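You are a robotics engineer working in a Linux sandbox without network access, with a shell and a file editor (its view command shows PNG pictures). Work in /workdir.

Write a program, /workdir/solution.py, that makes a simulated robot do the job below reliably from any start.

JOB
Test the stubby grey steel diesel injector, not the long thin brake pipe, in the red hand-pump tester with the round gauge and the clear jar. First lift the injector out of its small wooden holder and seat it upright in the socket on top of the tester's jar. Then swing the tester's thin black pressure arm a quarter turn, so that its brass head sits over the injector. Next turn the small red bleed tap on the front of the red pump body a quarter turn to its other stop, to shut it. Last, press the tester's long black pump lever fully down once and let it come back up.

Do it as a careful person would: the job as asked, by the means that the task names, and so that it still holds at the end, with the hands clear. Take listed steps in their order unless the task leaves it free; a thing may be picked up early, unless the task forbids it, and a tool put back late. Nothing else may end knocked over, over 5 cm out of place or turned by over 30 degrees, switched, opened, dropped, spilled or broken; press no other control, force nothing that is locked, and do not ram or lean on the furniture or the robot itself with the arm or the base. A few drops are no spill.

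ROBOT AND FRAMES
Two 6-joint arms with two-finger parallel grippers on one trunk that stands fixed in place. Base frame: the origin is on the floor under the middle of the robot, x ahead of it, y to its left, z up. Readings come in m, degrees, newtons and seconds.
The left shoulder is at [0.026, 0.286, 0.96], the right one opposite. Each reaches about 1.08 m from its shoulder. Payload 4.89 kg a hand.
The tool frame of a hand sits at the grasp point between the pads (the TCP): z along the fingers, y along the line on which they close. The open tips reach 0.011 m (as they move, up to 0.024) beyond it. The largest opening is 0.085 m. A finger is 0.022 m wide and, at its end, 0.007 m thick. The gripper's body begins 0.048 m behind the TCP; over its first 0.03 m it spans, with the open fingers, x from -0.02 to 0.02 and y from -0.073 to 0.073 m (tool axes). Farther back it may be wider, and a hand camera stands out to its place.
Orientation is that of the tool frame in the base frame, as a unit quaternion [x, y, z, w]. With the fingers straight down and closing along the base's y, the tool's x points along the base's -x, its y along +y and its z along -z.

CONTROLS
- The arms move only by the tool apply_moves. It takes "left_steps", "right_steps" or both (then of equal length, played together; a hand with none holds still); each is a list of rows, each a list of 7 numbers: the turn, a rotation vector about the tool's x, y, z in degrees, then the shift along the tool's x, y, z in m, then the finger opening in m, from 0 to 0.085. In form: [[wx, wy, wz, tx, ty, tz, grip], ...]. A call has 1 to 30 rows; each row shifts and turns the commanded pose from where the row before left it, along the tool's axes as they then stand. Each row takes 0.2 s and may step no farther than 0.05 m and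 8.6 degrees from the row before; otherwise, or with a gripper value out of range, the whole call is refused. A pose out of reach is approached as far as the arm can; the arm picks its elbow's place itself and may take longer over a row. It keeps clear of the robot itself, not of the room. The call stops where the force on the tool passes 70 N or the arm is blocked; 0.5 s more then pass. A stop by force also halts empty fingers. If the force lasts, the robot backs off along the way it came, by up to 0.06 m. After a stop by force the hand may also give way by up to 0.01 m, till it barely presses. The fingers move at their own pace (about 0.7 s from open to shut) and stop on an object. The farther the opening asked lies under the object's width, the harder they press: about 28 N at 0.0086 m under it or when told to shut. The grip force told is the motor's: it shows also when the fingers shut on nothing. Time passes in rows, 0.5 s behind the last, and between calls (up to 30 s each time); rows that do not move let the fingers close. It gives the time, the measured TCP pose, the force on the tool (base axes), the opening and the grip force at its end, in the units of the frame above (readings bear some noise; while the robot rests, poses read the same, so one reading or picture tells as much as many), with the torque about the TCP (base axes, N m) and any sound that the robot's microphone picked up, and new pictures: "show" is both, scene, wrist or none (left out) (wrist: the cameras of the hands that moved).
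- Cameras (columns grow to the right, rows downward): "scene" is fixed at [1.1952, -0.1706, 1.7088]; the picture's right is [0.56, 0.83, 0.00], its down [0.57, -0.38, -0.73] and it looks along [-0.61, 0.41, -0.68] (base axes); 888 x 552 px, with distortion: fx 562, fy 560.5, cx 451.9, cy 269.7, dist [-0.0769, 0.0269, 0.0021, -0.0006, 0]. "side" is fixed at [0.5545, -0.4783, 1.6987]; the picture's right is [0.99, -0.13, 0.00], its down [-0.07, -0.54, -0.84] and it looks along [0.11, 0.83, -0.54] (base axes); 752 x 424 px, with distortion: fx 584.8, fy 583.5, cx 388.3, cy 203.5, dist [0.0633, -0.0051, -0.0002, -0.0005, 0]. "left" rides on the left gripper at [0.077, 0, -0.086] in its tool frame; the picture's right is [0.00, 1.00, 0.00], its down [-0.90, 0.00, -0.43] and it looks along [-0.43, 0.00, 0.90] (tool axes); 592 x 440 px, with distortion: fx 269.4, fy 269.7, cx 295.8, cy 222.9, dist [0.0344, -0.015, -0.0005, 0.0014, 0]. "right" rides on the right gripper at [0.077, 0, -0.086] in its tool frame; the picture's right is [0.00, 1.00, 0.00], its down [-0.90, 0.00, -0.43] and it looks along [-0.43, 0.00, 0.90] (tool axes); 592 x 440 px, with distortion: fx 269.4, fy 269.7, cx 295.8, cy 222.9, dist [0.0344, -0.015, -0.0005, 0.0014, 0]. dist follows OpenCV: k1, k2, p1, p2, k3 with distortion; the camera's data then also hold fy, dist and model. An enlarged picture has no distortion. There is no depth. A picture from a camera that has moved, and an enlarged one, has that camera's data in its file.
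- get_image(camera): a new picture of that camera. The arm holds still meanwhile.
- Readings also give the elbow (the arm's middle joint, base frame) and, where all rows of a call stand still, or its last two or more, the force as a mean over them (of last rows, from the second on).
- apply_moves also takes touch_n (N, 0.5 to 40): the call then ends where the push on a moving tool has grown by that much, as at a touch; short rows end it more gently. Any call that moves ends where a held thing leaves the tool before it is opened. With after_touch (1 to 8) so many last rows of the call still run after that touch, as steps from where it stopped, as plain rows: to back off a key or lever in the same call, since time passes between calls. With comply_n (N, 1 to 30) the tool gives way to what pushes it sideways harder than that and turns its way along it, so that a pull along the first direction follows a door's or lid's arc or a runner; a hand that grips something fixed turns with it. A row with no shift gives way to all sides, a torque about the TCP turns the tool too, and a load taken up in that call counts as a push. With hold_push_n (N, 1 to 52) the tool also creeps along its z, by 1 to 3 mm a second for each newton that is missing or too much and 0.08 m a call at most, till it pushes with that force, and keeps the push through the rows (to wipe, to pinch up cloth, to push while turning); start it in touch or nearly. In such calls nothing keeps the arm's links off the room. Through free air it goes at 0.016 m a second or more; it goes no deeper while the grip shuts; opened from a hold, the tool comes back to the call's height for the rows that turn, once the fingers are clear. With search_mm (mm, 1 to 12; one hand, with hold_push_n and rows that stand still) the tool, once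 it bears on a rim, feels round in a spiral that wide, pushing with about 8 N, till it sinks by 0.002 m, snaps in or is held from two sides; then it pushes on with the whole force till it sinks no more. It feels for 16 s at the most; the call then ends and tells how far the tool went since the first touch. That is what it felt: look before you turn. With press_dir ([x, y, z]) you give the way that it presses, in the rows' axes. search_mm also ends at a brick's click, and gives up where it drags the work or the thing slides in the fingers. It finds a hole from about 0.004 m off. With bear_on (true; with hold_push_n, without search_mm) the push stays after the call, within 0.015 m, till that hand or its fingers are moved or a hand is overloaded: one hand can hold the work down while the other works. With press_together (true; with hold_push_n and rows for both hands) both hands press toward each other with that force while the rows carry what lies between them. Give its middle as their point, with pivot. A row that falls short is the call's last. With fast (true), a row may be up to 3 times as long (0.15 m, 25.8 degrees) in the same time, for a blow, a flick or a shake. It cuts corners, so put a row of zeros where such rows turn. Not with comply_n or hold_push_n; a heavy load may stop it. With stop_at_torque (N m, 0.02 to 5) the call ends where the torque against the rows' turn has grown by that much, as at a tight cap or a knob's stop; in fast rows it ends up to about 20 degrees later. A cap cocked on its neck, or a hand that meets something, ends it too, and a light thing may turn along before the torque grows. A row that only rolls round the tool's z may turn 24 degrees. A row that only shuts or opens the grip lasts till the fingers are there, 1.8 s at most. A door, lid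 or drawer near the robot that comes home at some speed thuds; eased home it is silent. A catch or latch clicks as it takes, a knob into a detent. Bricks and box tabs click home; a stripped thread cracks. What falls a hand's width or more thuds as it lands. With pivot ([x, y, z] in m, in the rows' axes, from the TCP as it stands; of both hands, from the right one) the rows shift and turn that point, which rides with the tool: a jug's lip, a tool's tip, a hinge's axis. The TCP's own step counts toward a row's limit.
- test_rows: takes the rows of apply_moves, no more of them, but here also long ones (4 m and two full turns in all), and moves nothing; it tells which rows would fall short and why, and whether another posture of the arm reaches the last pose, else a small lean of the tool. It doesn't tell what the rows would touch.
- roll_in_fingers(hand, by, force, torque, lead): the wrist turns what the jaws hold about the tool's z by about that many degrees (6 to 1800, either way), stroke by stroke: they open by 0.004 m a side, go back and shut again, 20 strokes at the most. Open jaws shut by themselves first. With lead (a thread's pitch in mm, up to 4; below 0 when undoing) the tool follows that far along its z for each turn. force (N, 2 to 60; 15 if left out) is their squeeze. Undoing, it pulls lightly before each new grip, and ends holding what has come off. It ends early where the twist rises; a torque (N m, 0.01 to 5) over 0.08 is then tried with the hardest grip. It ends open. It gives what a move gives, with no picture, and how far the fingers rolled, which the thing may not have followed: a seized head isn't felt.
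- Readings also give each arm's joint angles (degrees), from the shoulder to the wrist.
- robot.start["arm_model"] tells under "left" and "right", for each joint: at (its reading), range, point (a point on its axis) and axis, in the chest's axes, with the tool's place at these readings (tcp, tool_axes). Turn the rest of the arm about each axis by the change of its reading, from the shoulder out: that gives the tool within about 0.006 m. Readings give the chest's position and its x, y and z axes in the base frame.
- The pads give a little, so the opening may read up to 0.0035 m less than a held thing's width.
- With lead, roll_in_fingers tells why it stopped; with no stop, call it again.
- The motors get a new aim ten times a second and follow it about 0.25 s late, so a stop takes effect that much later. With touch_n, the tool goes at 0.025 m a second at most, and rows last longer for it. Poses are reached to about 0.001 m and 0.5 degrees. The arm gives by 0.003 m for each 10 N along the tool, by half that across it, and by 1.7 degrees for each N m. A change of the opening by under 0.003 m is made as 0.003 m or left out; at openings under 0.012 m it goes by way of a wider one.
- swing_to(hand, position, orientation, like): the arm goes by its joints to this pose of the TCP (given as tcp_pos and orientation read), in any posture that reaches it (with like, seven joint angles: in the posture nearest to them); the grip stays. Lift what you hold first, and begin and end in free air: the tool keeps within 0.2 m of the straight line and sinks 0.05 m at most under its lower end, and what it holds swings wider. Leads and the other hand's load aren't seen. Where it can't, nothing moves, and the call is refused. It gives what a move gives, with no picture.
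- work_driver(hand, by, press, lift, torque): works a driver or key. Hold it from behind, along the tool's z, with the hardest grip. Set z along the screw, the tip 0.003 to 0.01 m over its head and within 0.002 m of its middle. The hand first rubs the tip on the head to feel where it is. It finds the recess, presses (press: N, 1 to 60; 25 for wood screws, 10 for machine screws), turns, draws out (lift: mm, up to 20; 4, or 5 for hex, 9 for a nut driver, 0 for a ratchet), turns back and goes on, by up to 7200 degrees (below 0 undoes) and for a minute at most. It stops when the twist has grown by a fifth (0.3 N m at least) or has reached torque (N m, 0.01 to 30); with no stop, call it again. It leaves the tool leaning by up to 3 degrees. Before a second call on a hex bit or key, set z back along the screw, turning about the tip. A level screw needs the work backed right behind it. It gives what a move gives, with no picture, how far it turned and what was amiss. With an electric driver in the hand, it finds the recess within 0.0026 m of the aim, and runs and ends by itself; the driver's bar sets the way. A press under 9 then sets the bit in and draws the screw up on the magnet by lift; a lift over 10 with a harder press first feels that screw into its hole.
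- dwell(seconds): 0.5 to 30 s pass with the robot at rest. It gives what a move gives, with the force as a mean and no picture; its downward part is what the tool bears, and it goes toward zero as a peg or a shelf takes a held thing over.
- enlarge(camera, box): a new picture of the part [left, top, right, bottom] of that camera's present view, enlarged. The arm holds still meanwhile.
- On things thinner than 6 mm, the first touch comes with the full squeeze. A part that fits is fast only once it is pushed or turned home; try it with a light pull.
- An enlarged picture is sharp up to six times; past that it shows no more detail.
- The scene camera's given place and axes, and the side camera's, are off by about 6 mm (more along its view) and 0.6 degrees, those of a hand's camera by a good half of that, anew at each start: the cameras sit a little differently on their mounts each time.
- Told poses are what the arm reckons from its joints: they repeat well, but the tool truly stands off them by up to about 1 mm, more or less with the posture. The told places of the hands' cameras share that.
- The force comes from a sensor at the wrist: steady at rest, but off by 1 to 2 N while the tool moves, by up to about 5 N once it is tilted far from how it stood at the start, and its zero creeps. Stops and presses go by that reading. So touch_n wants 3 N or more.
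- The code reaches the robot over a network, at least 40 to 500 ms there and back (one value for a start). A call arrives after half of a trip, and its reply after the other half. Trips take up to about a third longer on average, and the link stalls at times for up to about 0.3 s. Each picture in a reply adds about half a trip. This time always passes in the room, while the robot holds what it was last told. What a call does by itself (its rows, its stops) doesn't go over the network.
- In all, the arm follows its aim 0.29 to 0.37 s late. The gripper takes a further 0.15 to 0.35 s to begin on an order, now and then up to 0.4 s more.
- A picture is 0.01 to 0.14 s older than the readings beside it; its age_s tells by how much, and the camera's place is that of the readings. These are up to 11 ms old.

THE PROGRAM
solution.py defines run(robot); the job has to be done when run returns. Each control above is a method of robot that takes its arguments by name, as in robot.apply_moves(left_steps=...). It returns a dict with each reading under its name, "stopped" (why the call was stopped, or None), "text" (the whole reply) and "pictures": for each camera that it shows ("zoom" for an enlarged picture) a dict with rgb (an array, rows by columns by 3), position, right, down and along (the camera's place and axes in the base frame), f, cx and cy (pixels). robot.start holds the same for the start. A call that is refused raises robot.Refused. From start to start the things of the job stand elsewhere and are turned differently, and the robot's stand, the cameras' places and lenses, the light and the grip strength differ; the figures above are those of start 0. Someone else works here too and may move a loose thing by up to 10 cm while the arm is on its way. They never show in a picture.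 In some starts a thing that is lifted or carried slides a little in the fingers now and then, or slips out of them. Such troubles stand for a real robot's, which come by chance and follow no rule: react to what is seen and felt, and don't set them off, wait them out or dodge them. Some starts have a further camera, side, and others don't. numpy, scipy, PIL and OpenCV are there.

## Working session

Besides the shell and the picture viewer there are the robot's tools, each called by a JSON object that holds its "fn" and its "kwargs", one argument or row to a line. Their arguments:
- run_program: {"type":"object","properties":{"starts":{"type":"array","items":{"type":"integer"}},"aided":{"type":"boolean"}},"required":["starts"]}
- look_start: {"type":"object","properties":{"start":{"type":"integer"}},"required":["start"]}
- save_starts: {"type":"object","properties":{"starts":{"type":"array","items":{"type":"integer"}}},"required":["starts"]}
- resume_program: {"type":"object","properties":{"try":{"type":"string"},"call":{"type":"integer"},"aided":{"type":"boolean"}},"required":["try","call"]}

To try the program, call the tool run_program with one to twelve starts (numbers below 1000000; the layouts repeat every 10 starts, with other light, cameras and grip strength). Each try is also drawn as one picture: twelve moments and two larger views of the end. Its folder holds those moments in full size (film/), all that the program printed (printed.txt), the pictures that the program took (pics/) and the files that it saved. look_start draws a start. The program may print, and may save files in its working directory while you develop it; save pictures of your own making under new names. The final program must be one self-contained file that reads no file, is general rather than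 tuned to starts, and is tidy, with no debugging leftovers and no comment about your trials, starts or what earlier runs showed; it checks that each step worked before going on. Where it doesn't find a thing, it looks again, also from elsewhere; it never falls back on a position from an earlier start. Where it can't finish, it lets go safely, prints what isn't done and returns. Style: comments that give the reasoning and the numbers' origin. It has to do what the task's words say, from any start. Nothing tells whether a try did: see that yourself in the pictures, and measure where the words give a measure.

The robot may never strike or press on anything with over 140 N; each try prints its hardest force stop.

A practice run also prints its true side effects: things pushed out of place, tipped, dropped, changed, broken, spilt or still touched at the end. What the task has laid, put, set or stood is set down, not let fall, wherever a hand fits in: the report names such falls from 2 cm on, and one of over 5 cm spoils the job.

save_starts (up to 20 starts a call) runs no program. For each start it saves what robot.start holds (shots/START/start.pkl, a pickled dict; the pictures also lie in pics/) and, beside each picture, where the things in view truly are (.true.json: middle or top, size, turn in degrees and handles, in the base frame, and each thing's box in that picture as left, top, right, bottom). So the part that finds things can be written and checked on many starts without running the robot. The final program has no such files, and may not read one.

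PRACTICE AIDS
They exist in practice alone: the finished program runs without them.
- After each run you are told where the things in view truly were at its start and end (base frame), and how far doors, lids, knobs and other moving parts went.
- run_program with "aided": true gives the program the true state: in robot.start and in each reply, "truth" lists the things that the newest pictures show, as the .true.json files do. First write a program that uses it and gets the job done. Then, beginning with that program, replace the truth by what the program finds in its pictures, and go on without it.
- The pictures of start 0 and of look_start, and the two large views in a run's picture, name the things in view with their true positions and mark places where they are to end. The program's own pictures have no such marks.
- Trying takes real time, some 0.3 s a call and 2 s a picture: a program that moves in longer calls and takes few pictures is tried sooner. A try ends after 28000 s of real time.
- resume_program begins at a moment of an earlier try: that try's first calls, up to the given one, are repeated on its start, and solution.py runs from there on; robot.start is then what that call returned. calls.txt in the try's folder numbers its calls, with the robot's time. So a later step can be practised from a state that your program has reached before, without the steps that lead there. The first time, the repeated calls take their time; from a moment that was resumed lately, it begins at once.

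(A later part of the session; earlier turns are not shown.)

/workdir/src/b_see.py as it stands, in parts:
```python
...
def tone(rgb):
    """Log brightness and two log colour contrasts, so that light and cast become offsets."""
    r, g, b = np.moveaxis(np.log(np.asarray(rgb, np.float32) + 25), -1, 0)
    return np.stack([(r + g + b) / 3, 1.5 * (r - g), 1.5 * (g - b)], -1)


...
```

{"fn": "run_program", "kwargs": {
  "starts": [40,41,42,43,44,45,46,47],
  "aided": true
}}

```text
start 40: the program ran to its end; ended at 171 s after 98 calls; force stops 0; side effects: none; picture: runs/012_start40/film.png
truly, at the start (base frame, m): diesel injector middle [0.7, 0.228, 0.912], turned 0.0 degrees; diesel nozzle tester holder top [0.92, 0.17, 0.96], turned -90.0 degrees; diesel nozzle tester pressure pipe middle [0.98, 0.111, 1.06], turned to 0.0 degrees (shut 0.0, open 90.0); diesel nozzle tester bleed tap middle [0.848, 0.3, 0.975], turned to 90.0 degrees (shut 0.0, open 90.0); diesel nozzle tester pump lever middle [0.836, 0.37, 1.037], turned to -0.0 degrees (shut 0.0, open 35.0)
truly, at the end (base frame, m): diesel injector middle [0.921, 0.17, 1.0], turned 90.0 degrees; diesel nozzle tester holder top [0.92, 0.17, 0.96], turned -90.0 degrees; diesel nozzle tester pressure pipe middle [0.98, 0.111, 1.06], turned to 0.0 degrees (shut 0.0, open 90.0); diesel nozzle tester bleed tap middle [0.848, 0.3, 0.975], turned to 90.0 degrees (shut 0.0, open 90.0); diesel nozzle tester pump lever middle [0.836, 0.37, 1.037], turned to -0.0 degrees (shut 0.0, open 35.0); diesel nozzle tester sealing head middle [0.98, 0.11, 1.043], slid to -0.0 (shut 0.0, open 0.008); diesel nozzle tester bar gauge needle middle [0.95, 0.258, 1.102], turned to -0.0 degrees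 (shut 0.0, open 270.0); nozzle holder middle [0.7, 0.198, 0.878], turned -90.0 degrees; springs drawer middle [0.802, 0.295, 0.745], slid to 0.0 (shut 0.0, open 0.351); pipe holder middle [0.7, 0.55, 0.886], turned -90.0 degrees; cut brake pipe middle [0.7, 0.575, 0.942], turned 0.0 degrees
truly, parts that move: diesel nozzle tester pressure pipe turns from 0 (shut) to 90 (open) degrees: 0 at the start, 0 to 0 on the way, 0 at the end; diesel nozzle tester bleed tap turns from 0 (shut) to 90 (open) degrees: 90 at the start, 90 to 90 on the way, 90 at the end; diesel nozzle tester pump lever turns from 0 (shut) to 35 (open) degrees: -0 at the start, -0 to -0 on the way, -0 at the end; diesel nozzle tester sealing head slides from 0 (shut) to 8 (open) mm: -0 at the start, -0 to -0 on the way, -0 at the end; diesel nozzle tester bar gauge needle turns from 0 (shut) to 270 (open) degrees: -0 at the start, -0 to -0 on the way, -0 at the end; springs drawer slides from 0 (shut) to 351 (open) mm: 0 at the start, 0 to 0 on the way, 0 at the end
Done: injector seated, pressure arm over it, bleed tap shut, one pump stroke made.

start 41: the program ran to its end; ended at 157 s after 94 calls; force stops 0; side effects: test nozzle on the floor; picture: runs/012_start41/film.png
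truly, at the start (base frame, m): diesel injector middle [0.624, 0.058, 0.912], turned -45.0 degrees; diesel nozzle tester holder top [0.771, -0.106, 0.96], turned -135.0 degrees; diesel nozzle tester pressure pipe middle [0.771, -0.19, 1.06], turned to 0.0 degrees (shut 0.0, open 90.0); diesel nozzle tester bleed tap middle [0.812, 0.037, 0.975], turned to 90.0 degrees (shut 0.0, open 90.0); diesel nozzle tester pump lever middle [0.853, 0.096, 1.037], turned to -0.0 degrees (shut 0.0, open 35.0)
truly, at the end (base frame, m): diesel injector middle [0.28, 0.6, 0.013], turned 35.0 degrees; diesel nozzle tester holder top [0.771, -0.106, 0.96], turned -135.0 degrees; diesel nozzle tester pressure pipe middle [0.771, -0.19, 1.06], turned to 0.0 degrees (shut 0.0, open 90.0); diesel nozzle tester bleed tap middle [0.812, 0.037, 0.975], turned to 90.0 degrees (shut 0.0, open 90.0); diesel nozzle tester pump lever middle [0.853, 0.096, 1.037], turned to -0.0 degrees (shut 0.0, open 35.0); diesel nozzle tester bar gauge needle middle [0.854, -0.064, 1.102], turned to -0.0 degrees (shut 0.0, open 270.0); diesel nozzle tester sealing head middle [0.771, -0.191, 1.043], slid to -0.0 (shut 0.0, open 0.008); nozzle holder middle [0.603, 0.037, 0.878], turned -135.0 degrees
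truly, parts that move: diesel nozzle tester pressure pipe turns from 0 (shut) to 90 (open) degrees: 0 at the start, 0 to 0 on the way, 0 at the end; diesel nozzle tester bleed tap turns from 0 (shut) to 90 (open) degrees: 90 at the start, 90 to 90 on the way, 90 at the end; diesel nozzle tester pump lever turns from 0 (shut) to 35 (open) degrees: -0 at the start, -0 to -0 on the way, -0 at the end; diesel nozzle tester bar gauge needle turns from 0 (shut) to 270 (open) degrees: -0 at the start, -0 to -0 on the way, -0 at the end; diesel nozzle tester sealing head slides from 0 (shut) to 8 (open) mm: -0 at the start, -0 to -0 on the way, -0 at the end; springs drawer slides from 0 (shut) to 351 (open) mm: 0 at the start, 0 to 0 on the way, 0 at the end; pipe flaring press lever turns from 0 (shut) to 70 (open) degrees: -0 at the start, -0 to -0 on the way, -0 at the end; pipe flaring press punch slides from 0 (shut) to 44 (open) mm: -0 at the start, -0 to -0 on the way, -0 at the end
Not done: seating the injector, swinging the pressure arm over it, shutting the bleed tap, the pump stroke (the injector is not in sight).

start 42: the program ran to its end; ended at 89 s after 55 calls; force stops 0; side effects: test nozzle is still touched; picture: runs/012_start42/film.png
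truly, at the start (base frame, m): diesel injector middle [0.65, 0.274, 0.912], turned 0.0 degrees; diesel nozzle tester holder top [0.87, 0.17, 0.96], turned -90.0 degrees; diesel nozzle tester pressure pipe middle [0.93, 0.111, 1.06], turned to 0.0 degrees (shut 0.0, open 90.0); diesel nozzle tester bleed tap middle [0.798, 0.3, 0.975], turned to 90.0 degrees (shut 0.0, open 90.0); diesel nozzle tester pump lever middle [0.786, 0.37, 1.037], turned to -0.0 degrees (shut 0.0, open 35.0)
truly, at the end (base frame, m): diesel injector middle [0.735, 0.338, 0.907], turned 109.0 degrees; diesel nozzle tester holder top [0.87, 0.17, 0.96], turned -90.0 degrees; diesel nozzle tester pressure pipe middle [0.93, 0.111, 1.06], turned to 0.0 degrees (shut 0.0, open 90.0); diesel nozzle tester bleed tap middle [0.798, 0.3, 0.975], turned to 90.0 degrees (shut 0.0, open 90.0); diesel nozzle tester pump lever middle [0.786, 0.37, 1.037], turned to -0.0 degrees (shut 0.0, open 35.0); nozzle holder middle [0.65, 0.244, 0.878], turned -90.0 degrees; springs drawer middle [0.752, 0.295, 0.745], slid to 0.0 (shut 0.0, open 0.351); pipe holder middle [0.65, 0.55, 0.886], turned -90.0 degrees; cut brake pipe middle [0.65, 0.575, 0.942], turned 0.0 degrees; diesel nozzle tester sealing head middle [0.93, 0.11, 1.043], slid to -0.0 (shut 0.0, open 0.008); pipe flaring press die jaw middle [0.85, 0.719, 0.939], slid to -0.0 (shut 0.0, open 0.008); pipe flaring press punch middle [0.85, 0.7, 1.105], slid to -0.0 (shut 0.0, open 0.044); pipe flaring press die clamp middle [0.812, 0.754, 0.91], turned to -0.0 degrees (shut 0.0, open 90.0); pipe flaring press lever middle [0.816, 0.647, 1.223], turned to -0.0 degrees (shut 0.0, open 70.0)
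truly, parts that move: diesel nozzle tester pressure pipe turns from 0 (shut) to 90 (open) degrees: 0 at the start, 0 to 0 on the way, 0 at the end; diesel nozzle tester bleed tap turns from 0 (shut) to 90 (open) degrees: 90 at the start, 90 to 90 on the way, 90 at the end; diesel nozzle tester pump lever turns from 0 (shut) to 35 (open) degrees: -0 at the start, -0 to -0 on the way, -0 at the end; diesel nozzle tester sealing head slides from 0 (shut) to 8 (open) mm: -0 at the start, -0 to -0 on the way, -0 at the end; diesel nozzle tester bar gauge needle turns from 0 (shut) to 270 (open) degrees: -0 at the start, -0 to -0 on the way, -0 at the end; springs drawer slides from 0 (shut) to 351 (open) mm: 0 at the start, 0 to 0 on the way, 0 at the end; pipe flaring press lever turns from 0 (shut) to 70 (open) degrees: -0 at the start, -0 to -0 on the way, -0 at the end; pipe flaring press die jaw slides from 0 (shut) to 8 (open) mm: -0 at the start, -0 to -0 on the way, -0 at the end
Not done: seating the injector, swinging the pressure arm over it, shutting the bleed tap, the pump stroke (there is no clear way for the hand).
The hand could not be brought clear (there is no clear way for the hand).

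start 43: the program ran to its end; ended at 153 s after 88 calls; force stops 0; side effects: none; picture: runs/012_start43/film.png
truly, at the start (base frame, m): diesel injector middle [0.749, 0.1, 0.912], turned 0.0 degrees; diesel nozzle tester holder top [0.92, 0.17, 0.96], turned -90.0 degrees; diesel nozzle tester pressure pipe middle [0.98, 0.111, 1.06], turned to 0.0 degrees (shut 0.0, open 90.0); diesel nozzle tester bleed tap middle [0.848, 0.3, 0.975], turned to 90.0 degrees (shut 0.0, open 90.0); diesel nozzle tester pump lever middle [0.836, 0.37, 1.037], turned to -0.0 degrees (shut 0.0, open 35.0); cut brake pipe middle [0.7, 0.575, 0.942], turned 0.0 degrees
truly, at the end (base frame, m): diesel injector middle [0.919, 0.17, 1.0], turned 127.0 degrees; diesel nozzle tester holder top [0.92, 0.17, 0.96], turned -90.0 degrees; diesel nozzle tester pressure pipe middle [0.98, 0.111, 1.06], turned to 0.0 degrees (shut 0.0, open 90.0); diesel nozzle tester bleed tap middle [0.848, 0.3, 0.975], turned to 90.0 degrees (shut 0.0, open 90.0); diesel nozzle tester pump lever middle [0.836, 0.37, 1.037], turned to -0.0 degrees (shut 0.0, open 35.0); diesel nozzle tester bar gauge needle middle [0.95, 0.258, 1.102], turned to -0.0 degrees (shut 0.0, open 270.0); diesel nozzle tester sealing head middle [0.98, 0.11, 1.043], slid to -0.0 (shut 0.0, open 0.008); nozzle holder middle [0.748, 0.069, 0.878], turned -88.0 degrees; springs drawer middle [0.802, 0.295, 0.745], slid to 0.0 (shut 0.0, open 0.351); cut brake pipe middle [0.7, 0.575, 0.942], turned 0.0 degrees; pipe holder middle [0.7, 0.55, 0.886], turned -90.0 degrees
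truly, parts that move: diesel nozzle tester pressure pipe turns from 0 (shut) to 90 (open) degrees: 0 at the start, 0 to 0 on the way, 0 at the end; diesel nozzle tester bleed tap turns from 0 (shut) to 90 (open) degrees: 90 at the start, 90 to 90 on the way, 90 at the end; diesel nozzle tester pump lever turns from 0 (shut) to 35 (open) degrees: -0 at the start, -0 to -0 on the way, -0 at the end; diesel nozzle tester bar gauge needle turns from 0 (shut) to 270 (open) degrees: -0 at the start, -0 to -0 on the way, -0 at the end; diesel nozzle tester sealing head slides from 0 (shut) to 8 (open) mm: -0 at the start, -0 to -0 on the way, -0 at the end; springs drawer slides from 0 (shut) to 351 (open) mm: 0 at the start, 0 to 0 on the way, 0 at the end
Done: injector seated, pressure arm over it, bleed tap shut, one pump stroke made.

start 44: the program ran to its end; ended at 93 s after 44 calls; force stops 0; side effects: none; picture: runs/012_start44/film.png
truly, at the start (base frame, m): diesel injector middle [0.61, 0.026, 0.912], turned -45.0 degrees; diesel nozzle tester holder top [0.841, -0.106, 0.96], turned -135.0 degrees; diesel nozzle tester pressure pipe middle [0.842, -0.19, 1.06], turned to 0.0 degrees (shut 0.0, open 90.0); diesel nozzle tester bleed tap middle [0.882, 0.037, 0.975], turned to 90.0 degrees (shut 0.0, open 90.0); diesel nozzle tester pump lever middle [0.924, 0.095, 1.037], turned to -0.0 degrees (shut 0.0, open 35.0)
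truly, at the end (base frame, m): diesel injector middle [0.857, 0.017, 0.879], turned -160.0 degrees; diesel nozzle tester holder top [0.841, -0.106, 0.96], turned -135.0 degrees; diesel nozzle tester pressure pipe middle [0.842, -0.19, 1.06], turned to 0.0 degrees (shut 0.0, open 90.0); diesel nozzle tester bleed tap middle [0.882, 0.037, 0.975], turned to 90.0 degrees (shut 0.0, open 90.0); diesel nozzle tester pump lever middle [0.924, 0.095, 1.037], turned to -0.0 degrees (shut 0.0, open 35.0); diesel nozzle tester bar gauge needle middle [0.925, -0.065, 1.102], turned to -0.0 degrees (shut 0.0, open 270.0); diesel nozzle tester sealing head middle [0.841, -0.191, 1.043], slid to -0.0 (shut 0.0, open 0.008); nozzle holder middle [0.589, 0.005, 0.878], turned -135.0 degrees
truly, parts that move: diesel nozzle tester pressure pipe turns from 0 (shut) to 90 (open) degrees: 0 at the start, 0 to 0 on the way, 0 at the end; diesel nozzle tester bleed tap turns from 0 (shut) to 90 (open) degrees: 90 at the start, 90 to 90 on the way, 90 at the end; diesel nozzle tester pump lever turns from 0 (shut) to 35 (open) degrees: -0 at the start, -0 to -0 on the way, -0 at the end; diesel nozzle tester bar gauge needle turns from 0 (shut) to 270 (open) degrees: -0 at the start, -0 to -0 on the way, -0 at the end; diesel nozzle tester sealing head slides from 0 (shut) to 8 (open) mm: -0 at the start, -0 to -0 on the way, -0 at the end; springs drawer slides from 0 (shut) to 351 (open) mm: 0 at the start, 0 to 0 on the way, 0 at the end
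Not done: seating the injector, swinging the pressure arm over it, shutting the bleed tap, the pump stroke (there is no clear way for the hand).

start 45: the program ran to its end; ended at 169 s after 94 calls; force stops 0; side effects: none; picture: runs/012_start45/film.png
truly, at the start (base frame, m): diesel injector middle [0.678, 0.112, 0.912], turned -45.0 degrees; diesel nozzle tester holder top [0.841, -0.035, 0.96], turned -135.0 degrees; diesel nozzle tester pressure pipe middle [0.842, -0.12, 1.06], turned to 0.0 degrees (shut 0.0, open 90.0); diesel nozzle tester bleed tap middle [0.882, 0.107, 0.975], turned to 90.0 degrees (shut 0.0, open 90.0); diesel nozzle tester pump lever middle [0.924, 0.166, 1.037], turned to -0.0 degrees (shut 0.0, open 35.0)
truly, at the end (base frame, m): diesel injector middle [0.57, 0.049, 0.188], turned 171.0 degrees; diesel nozzle tester holder top [0.841, -0.035, 0.96], turned -135.0 degrees; diesel nozzle tester pressure pipe middle [0.842, -0.12, 1.06], turned to 0.0 degrees (shut 0.0, open 90.0); diesel nozzle tester bleed tap middle [0.882, 0.107, 0.975], turned to 90.0 degrees (shut 0.0, open 90.0); diesel nozzle tester pump lever middle [0.924, 0.166, 1.037], turned to -0.0 degrees (shut 0.0, open 35.0); diesel nozzle tester bar gauge needle middle [0.925, 0.006, 1.102], turned to -0.0 degrees (shut 0.0, open 270.0); diesel nozzle tester sealing head middle [0.841, -0.12, 1.043], slid to -0.0 (shut 0.0, open 0.008); nozzle holder middle [0.657, 0.091, 0.878], turned -135.0 degrees
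truly, parts that move: diesel nozzle tester pressure pipe turns from 0 (shut) to 90 (open) degrees: 0 at the start, 0 to 0 on the way, 0 at the end; diesel nozzle tester bleed tap turns from 0 (shut) to 90 (open) degrees: 90 at the start, 90 to 90 on the way, 90 at the end; diesel nozzle tester pump lever turns from 0 (shut) to 35 (open) degrees: -0 at the start, -0 to -0 on the way, -0 at the end; diesel nozzle tester bar gauge needle turns from 0 (shut) to 270 (open) degrees: -0 at the start, -0 to -0 on the way, -0 at the end; diesel nozzle tester sealing head slides from 0 (shut) to 8 (open) mm: -0 at the start, -0 to -0 on the way, -0 at the end; springs drawer slides from 0 (shut) to 351 (open) mm: 0 at the start, 0 to 0 on the way, 0 at the end; pipe flaring press lever turns from 0 (shut) to 70 (open) degrees: -0 at the start, -0 to -0 on the way, -0 at the end; pipe flaring press punch slides from 0 (shut) to 44 (open) mm: -0 at the start, -0 to -0 on the way, -0 at the end
Not done: seating the injector, swinging the pressure arm over it, shutting the bleed tap, the pump stroke (the injector is not in sight).

start 46: the program ran to its end; ended at 196 s after 98 calls; force stops 0; side effects: none; picture: runs/012_start46/film.png
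truly, at the start (base frame, m): diesel injector middle [0.555, -0.413, 0.912], turned -45.0 degrees; diesel nozzle tester holder top [0.736, -0.495, 0.96], turned -135.0 degrees; diesel nozzle tester pressure pipe middle [0.736, -0.579, 1.06], turned to 0.0 degrees (shut 0.0, open 90.0); diesel nozzle tester bleed tap middle [0.777, -0.352, 0.975], turned to 90.0 degrees (shut 0.0, open 90.0); diesel nozzle tester pump lever middle [0.818, -0.293, 1.037], turned to -0.0 degrees (shut 0.0, open 35.0)
truly, at the end (base frame, m): diesel injector middle [0.736, -0.496, 1.0], turned -135.0 degrees; diesel nozzle tester holder top [0.736, -0.495, 0.96], turned -135.0 degrees; diesel nozzle tester pressure pipe middle [0.736, -0.579, 1.06], turned to 0.0 degrees (shut 0.0, open 90.0); diesel nozzle tester bleed tap middle [0.777, -0.352, 0.975], turned to 90.0 degrees (shut 0.0, open 90.0); diesel nozzle tester pump lever middle [0.818, -0.293, 1.037], turned to -0.0 degrees (shut 0.0, open 35.0); diesel nozzle tester sealing head middle [0.736, -0.58, 1.043], slid to -0.0 (shut 0.0, open 0.008); diesel nozzle tester bar gauge needle middle [0.819, -0.453, 1.102], turned to -0.0 degrees (shut 0.0, open 270.0); nozzle holder middle [0.53, -0.433, 0.878], turned -133.0 degrees; springs drawer middle [0.741, -0.323, 0.745], slid to 0.0 (shut 0.0, open 0.351); pipe holder middle [0.849, -0.07, 0.886], turned -135.0 degrees; cut brake pipe middle [0.866, -0.053, 0.942], turned -45.0 degrees
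truly, parts that move: diesel nozzle tester pressure pipe turns from 0 (shut) to 90 (open) degrees: 0 at the start, 0 to 0 on the way, 0 at the end; diesel nozzle tester bleed tap turns from 0 (shut) to 90 (open) degrees: 90 at the start, 90 to 90 on the way, 90 at the end; diesel nozzle tester pump lever turns from 0 (shut) to 35 (open) degrees: -0 at the start, -0 to -0 on the way, -0 at the end; diesel nozzle tester sealing head slides from 0 (shut) to 8 (open) mm: -0 at the start, -0 to -0 on the way, -0 at the end; diesel nozzle tester bar gauge needle turns from 0 (shut) to 270 (open) degrees: -0 at the start, -0 to -0 on the way, -0 at the end; springs drawer slides from 0 (shut) to 351 (open) mm: 0 at the start, 0 to 0 on the way, 0 at the end; pipe flaring press lever turns from 0 (shut) to 70 (open) degrees: -0 at the start, -0 to -0 on the way, -0 at the end; pipe flaring press punch slides from 0 (shut) to 44 (open) mm: -0 at the start, -0 to -0 on the way, -0 at the end
Done: injector seated, pressure arm over it, bleed tap shut, one pump stroke made.

start 47: the program ran to its end; ended at 157 s after 87 calls; force stops 0; side effects: none; picture: runs/012_start47/film.png
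truly, at the start (base frame, m): diesel injector middle [0.583, 0.1, 0.912], turned 0.0 degrees; diesel nozzle tester holder top [0.87, 0.17, 0.96], turned -90.0 degrees; diesel nozzle tester pressure pipe middle [0.93, 0.111, 1.06], turned to 0.0 degrees (shut 0.0, open 90.0); diesel nozzle tester bleed tap middle [0.798, 0.3, 0.975], turned to 90.0 degrees (shut 0.0, open 90.0); diesel nozzle tester pump lever middle [0.786, 0.37, 1.037], turned to -0.0 degrees (shut 0.0, open 35.0)
truly, at the end (base frame, m): diesel injector middle [0.87, 0.168, 1.0], turned 33.0 degrees; diesel nozzle tester holder top [0.87, 0.17, 0.96], turned -90.0 degrees; diesel nozzle tester pressure pipe middle [0.93, 0.111, 1.06], turned to 0.0 degrees (shut 0.0, open 90.0); diesel nozzle tester bleed tap middle [0.798, 0.3, 0.975], turned to 90.0 degrees (shut 0.0, open 90.0); diesel nozzle tester pump lever middle [0.786, 0.37, 1.037], turned to -0.0 degrees (shut 0.0, open 35.0); diesel nozzle tester sealing head middle [0.93, 0.11, 1.043], slid to -0.0 (shut 0.0, open 0.008); diesel nozzle tester bar gauge needle middle [0.9, 0.258, 1.102], turned to -0.0 degrees (shut 0.0, open 270.0); nozzle holder middle [0.583, 0.07, 0.878], turned -90.0 degrees; springs drawer middle [0.752, 0.295, 0.745], slid to 0.0 (shut 0.0, open 0.351); pipe holder middle [0.65, 0.55, 0.886], turned -90.0 degrees; cut brake pipe middle [0.65, 0.575, 0.942], turned 0.0 degrees
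truly, parts that move: diesel nozzle tester pressure pipe turns from 0 (shut) to 90 (open) degrees: 0 at the start, 0 to 0 on the way, 0 at the end; diesel nozzle tester bleed tap turns from 0 (shut) to 90 (open) degrees: 90 at the start, 90 to 90 on the way, 90 at the end; diesel nozzle tester pump lever turns from 0 (shut) to 35 (open) degrees: -0 at the start, -0 to -0 on the way, -0 at the end; diesel nozzle tester sealing head slides from 0 (shut) to 8 (open) mm: -0 at the start, -0 to -0 on the way, -0 at the end; diesel nozzle tester bar gauge needle turns from 0 (shut) to 270 (open) degrees: -0 at the start, -0 to -0 on the way, -0 at the end; springs drawer slides from 0 (shut) to 351 (open) mm: 0 at the start, 0 to 0 on the way, 0 at the end
Done: injector seated, pressure arm over it, bleed tap shut, one pump stroke made.
```

```bash
cd /workdir && for i in 40 41 42 43 44 45 46 47; do echo == $i; sed -n '/INJECT/,$p' runs/012_start$i/log.txt | sed 's/np.float32//g; s/array//g; s/  */ /g' | cut -c1-150 | awk '/^loose/{if($2<0.45){n++;next}} /^holder/{print $1,$2,$NF;next} {print}'; done
```

```text
== 40
INJECT 20 25
!! 23 t=46.8 rows=25 [0.8648, 0.1872, 1.0759] F=[-0.3, 0.8, 0.4] w=0.0 injected slip 
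place False 7
place False 7
place False 5
seated 0.15670405 [ 0.586 -1.043 -0.3792] [ 0.8504 -2.8992 0.0144]
seated 0.17773886 [ 0.4899 -1.6739 -0.2507] [ 1.4204 -7.4286 0.0039]
holder [((0.22397436), 0.81501895
loose 0.8879317 [-0.1411 0.0201 0.0096] [ 0.9613 0.275 -0.0186] [0.7793 0.1897 0.8699]
grasp 18 False
loose 0.86474323 [-0.1425 0.0198 0.0114] [ 0.9609 0.2765 -0.0157] [0.7779 0.1895 0.8717]
loose 0.8626354 [-0.1426 0.0198 0.0121] [ 0.9611 0.2757 -0.0142] [0.7778 0.1894 0.8723]
held 0.82084394 [0.7701 0.236 0.7634] [-0.0774 0.0531 0.0033] [0.7778 0.1895 0.9122] 0.0289
place None 7
place None 7
held 0.8484596 [-0.0342 0.4114 -0.3895] [-0.0306 -0.0236 -0. ] [0.7189 0.0891 0.9231] 0.0289
place 0 5
foot [ 0.0001 -0. -0.0002]
holder [((0.23384273), 0.8119267
loose 0.8396765 [-0.2 -0.0805 0.0074] [-1. -0.0053 -0.0045] [0.7199 0.0894 0.8676]
grasp 0 False
loose 0.9472531 [-0.2019 -0.0803 0.0106] [-0.9999 -0.0033 -0.0133] [0.7181 0.0897 0.8709]
loose 0.76191807 [-0.2016 -0.0801 0.0117] [-0.9999 -0.0013 0.0135] [0.7183 0.0898 0.872 ]
held 0.80730766 [0.4653 0.5635 0.2104] [0.2717 0.4264 0.0002] [0.7075 0.0899 0.9108] 0.0289
held 0.7418329 [-1.3892 -0.4053 0.7004] [-0.2446 1.9245 0.0111] [0.9203 0.1685 1.05 ] 0.0289
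place 0 7
foot [0.0002 0.0001 0.0015]
seated 0.86778855 [0.6495 0.641 0.5608] [0.1149 0.8119 0. ]
fmax 2.7731 time 169.7 calls 96
== 41
INJECT 3 25
!! 23 t=46.6 rows=25 [0.6266, 0.0583, 1.0139] F=[2.5, -0.8, 0.4] w=0.0 injected slip ['heard: thud, thud']
place False 7
place False 7
place False 5
seated 0.15805082 [ 0.6524 -1.3706 -0.205 ] [ 0.8806 -3.5555 0.0129]
seated 0.15746981 [ 1.0125 -1.3854 -0.1137] [ 1.1951 -4.488 0.0156]
holder [((0.19367899), 0.8252167
holder [((0.21897727), 0.051495332
holder [((0.12901446), 0.072439305
holder [((0.049224965), 0.66330224
holder [((0.20413691), 0.82324195
holder [((0.2309428), 0.049643528
holder [((0.15084215), 0.072412945
holder [((0.035402253), 0.6762179
fmax 2.7477 time 157.4 calls 92
== 42
INJECT 12 29
!! 23 t=48.2 rows=29 [0.7021, 0.2596, 1.0742] F=[0.9, 1.9, 1.4] w=0.0 injected slip 
place False 7
place False 7
place False 5
seated 0.15687235 [-0.2982 0.0323 -0.3828] [ 1.4408 -5.0151 0.0052]
seated 0.1612299 [ 0.3196 -0.418 -0.013 ] [ 1.631 -6.667 -0.0033]
holder [((0.1991219), 0.8236392
loose 0.889065 [-0.1145 0.1771 0.0115] [0.9231 0.3842 0.0167] [0.7563 0.3497 0.872 ]
grasp 22 False
loose 0.88156193 [-0.1166 0.1762 0.0131] [0.9224 0.3856 0.0233] [0.7542 0.3487 0.8736]
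loose 0.7171138 [-0.1189 0.1766 0.0142] [0.905 0.4235 0.0415] [0.752 0.3491 0.8747]
held 0.814959 [0.3279 0.3463 1.3871] [ 2.5537 0.9875 -0.0014] [0.7349 0.3403 0.9074] 0.0289
place None 7
place None 7
place None 7
fmax 3.3166 time 86.8 calls 53
== 43
INJECT 17 21
!! 23 t=45.7 rows=21 [0.8888, 0.1502, 1.0681] F=[0.4, -0.4, -1.1] w=0.0 injected slip 
place False 7
place False 7
place False 5
seated 0.16534959 [ 1.1296 -1.4069 0.9217] [ 1.4695 -6.7612 0.0088]
seated 0.16772132 [ 0.3114 -1.306 -0.6183] [ 1.5017 -5.4356 0.0116]
holder [((0.14809367), 0.74405056
loose 0.9029779 [-0.11 -0.0323 0.01 ] [-0.806 0.5751 -0.14 ] [0.8104 0.1381 0.8704]
grasp 0 False
loose 0.8784241 [-0.1118 -0.0322 0.0119] [-0.8043 0.5718 -0.162 ] [0.8086 0.1382 0.8724]
loose 0.7340128 [-0.1122 -0.0324 0.0129] [-0.8015 0.5756 -0.162 ] [0.8081 0.138 0.8733]
!! 51 t=87.8 rows=4 [0.7914, 0.1505, 0.9274] F=[1.1, -0.3, -0.8] w=0.0 stopped in row 4 (left hand): the held thing left the tool; the commanded pose 
holder [((0.15093718), 0.75517374
loose 0.89752 [-0.1206 -0.0427 0.0087] [-0.7092 0.705 0.0015] [0.7997 0.1278 0.8692]
grasp 14 False
loose 0.8542954 [-0.123 -0.0428 0.0109] [-0.7096 0.7046 -0.0102] [0.7973 0.1276 0.8713]
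loose 0.8337311 [-0.123 -0.0425 0.0111] [-0.7078 0.7064 0.0027] [0.7973 0.1279 0.8715]
held 0.9097159 [1.6505 2.229 0.4302] [ 1.7654 -0.3001 0.1373] [0.7871 0.1469 0.9032] 0.0257
held 0.8653281 [-0.0289 0.1651 -0.0572] [-0.1009 -0.0394 0.0043] [0.921 0.1713 1.0503] 0.0257
place 0 7
foot [0.0004 0.0009 0.0004]
seated 0.8227101 [-1.3243 0.9886 -0.5337] [ 0.085 4.1586 -0.0013]
fmax 4.1869 time 151.7 calls 86
== 44
INJECT 21 27
!! 23 t=58.9 rows=27 [0.7731, -0.0595, 1.0838] F=[-0.5, 0.1, 0.1] w=0.0 injected slip 
place False 7
place False 7
place False 5
seated 0.16596042 [ 0.1012 -0.903 -0.3565] [ 0.4186 -2.0044 0.0043]
seated 0.16684943 [-0.6859 -0.3133 -1.6054] [0.3882 0.644 0.0065]
holder [((0.08573857), 0.6884939
loose 0.7613261 [-0.0739 0.0982 0.016 ] [ 0.913 -0.4079 -0.0122] [0.8592 0.0156 0.8767]
grasp 24 False
fmax 1.7972 time 92.8 calls 42
== 45
INJECT 3 26
!! 23 t=45.5 rows=26 [0.6814, 0.1114, 1.0141] F=[0.2, 0.3, -0.1] w=0.0 injected slip ['heard: thud']
place False 7
place False 7
place False 5
seated 0.14424706 [-0.6325 -0.4236 -0.8375] [ 1.2003 -4.4203 -0.0019]
seated 0.17096798 [-0.629 -0.4652 -0.836 ] [ 0.1108 -0.051 0.0004]
holder [((0.18204668), 0.81562895
holder [((0.11729177), 0.07643572
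holder [((0.203125), 0.05821756
holder [((0.078594536), 0.73950183
holder [((0.17453565), 0.81923985
holder [((0.21676108), 0.041307926
holder [((0.17829457), 0.048116732
holder [((0.07345801), 0.75515807
fmax 2.005 time 168.9 calls 92
== 46
INJECT 9 21
!! 23 t=51.9 rows=21 [0.5704, -0.4189, 1.0678] F=[-0.6, 1.2, 1.0] w=0.0 injected slip 
place False 7
place False 7
place False 5
seated 0.17289694 [-0.8529 -1.4154 -1.3397] [0.0798 1.1384 0.004 ]
seated 0.16207711 [ 0.2532 -1.3724 -0.2537] [ 0.5188 -0.9913 0.001 ]
holder [((0.17345713), 0.733871
loose 0.8548639 [-0.0321 -0.0908 0.0129] [ 0.9093 0.4151 -0.0284] [ 0.6479 -0.5364 0.8734]
grasp 20 False
loose 0.94888264 [-0.0329 -0.0905 0.0124] [ 0.9026 0.43 -0.018 ] [ 0.6476 -0.5356 0.8729]
loose 0.71007127 [-0.0335 -0.0907 0.013 ] [ 0.9027 0.4299 -0.0157] [ 0.6471 -0.5353 0.8735]
held 0.6762277 [-0.1295 -0.1193 -0.0707] [-0.1857 0.1205 0.0065] [ 0.6375 -0.5318 0.9124] 0.0287
place None 7
place None 7
held 0.6701631 [-0.1291 -0.1524 -0.244 ] [ 0.269 0.1725 -0.0118] [ 0.6791 -0.2667 0.9223] 0.0287
place 1 5
foot [ 0.001 -0.0007 0.0008]
holder [((0.15717909), 0.7300762
loose 0.85277456 [-0.1991 0.1229 0.005 ] [-0.8563 0.5097 -0.0828] [ 0.6819 -0.2673 0.8655]
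grasp 0 False
loose 0.9033318 [-0.2022 0.1215 0.0107] [-0.8683 0.4961 0.0031] [ 0.6788 -0.2661 0.8712]
loose 0.71730113 [-0.2017 0.1214 0.0123] [-0.8687 0.4953 0.0121] [ 0.6791 -0.2666 0.8728]
held 0.7726621 [-0.3566 0.5858 -0.2476] [0.0088 0.5931 0.0022] [ 0.676 -0.2575 0.9112] 0.0287
held 0.71366954 [-0.8758 0.4237 -0.4452] [ 0.0346 -0.3778 0.0017] [ 0.7344 -0.4945 1.0495] 0.0287
place 0 7
foot [ 0.0001 0.0006 -0.0012]
seated 0.8707254 [-0.5406 0.3397 -0.592 ] [ 0.0827 1.1312 -0. ]
fmax 7.5333 time 193.5 calls 96
== 47
INJECT 17 27
!! 23 t=48.2 rows=27 [0.7319, 0.1177, 1.0765] F=[-0.6, 1.4, -0.5] w=0.0 injected slip 
place False 7
place False 7
place False 5
seated 0.17998709 [-0.3469 -0.97 -1.5255] [0.1805 1.0316 0.0091]
seated 0.18095587 [-0.1393 -1.4312 -1.1835] [ 0.0564 -0.0622 0.0001]
holder [((0.12073365), 0.70078504
loose 0.91478103 [-0.1569 -0.044 0.0087] [-0.9934 0.1145 0.0007] [0.7111 0.1252 0.8697]
grasp 1 False
loose 0.952303 [-0.1572 -0.0433 0.0113] [-0.9934 0.1144 -0.0074] [0.7107 0.1258 0.8723]
loose 0.8381158 [-0.1576 -0.0432 0.0122] [-0.9935 0.1138 -0.0046] [0.7104 0.126 0.8732]
!! 50 t=88.3 rows=4 [0.697, 0.1276, 0.9315] F=[-0.4, 0.8, -0.6] w=0.0 stopped in row 4 (left hand): the held thing left the tool; the commanded pose i
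holder [((0.097148485), 0.7074968
loose 0.9472285 [-0.1678 0.0141 0.0086] [-0.9521 0.3059 0.0002] [0.7006 0.1833 0.8696]
grasp 0 False
loose 0.9352065 [-0.1683 0.0144 0.0114] [-0.9522 0.3051 -0.0168] [0.7002 0.1836 0.8724]
loose 0.75547284 [-0.1678 0.0137 0.013 ] [-0.9515 0.3077 0.0065] [0.7006 0.1829 0.874 ]
held 0.7850947 [-0.8011 -0.3074 -0.0653] [-0.0195 0.7317 -0.002 ] [0.69 0.1865 0.9128] 0.0288
held 0.7518842 [-0.2207 0.1744 -0.5395] [-0.0795 -0.6536 -0.0072] [0.8675 0.1674 1.0509] 0.0288
place 0 7
foot [ 0. -0.0006 0.0007]
seated 0.92364264 [-1.1614 -0.8412 -0.6112] [0.1631 1.2081 0.0006]
fmax 3.2955 time 154.7 calls 85
```

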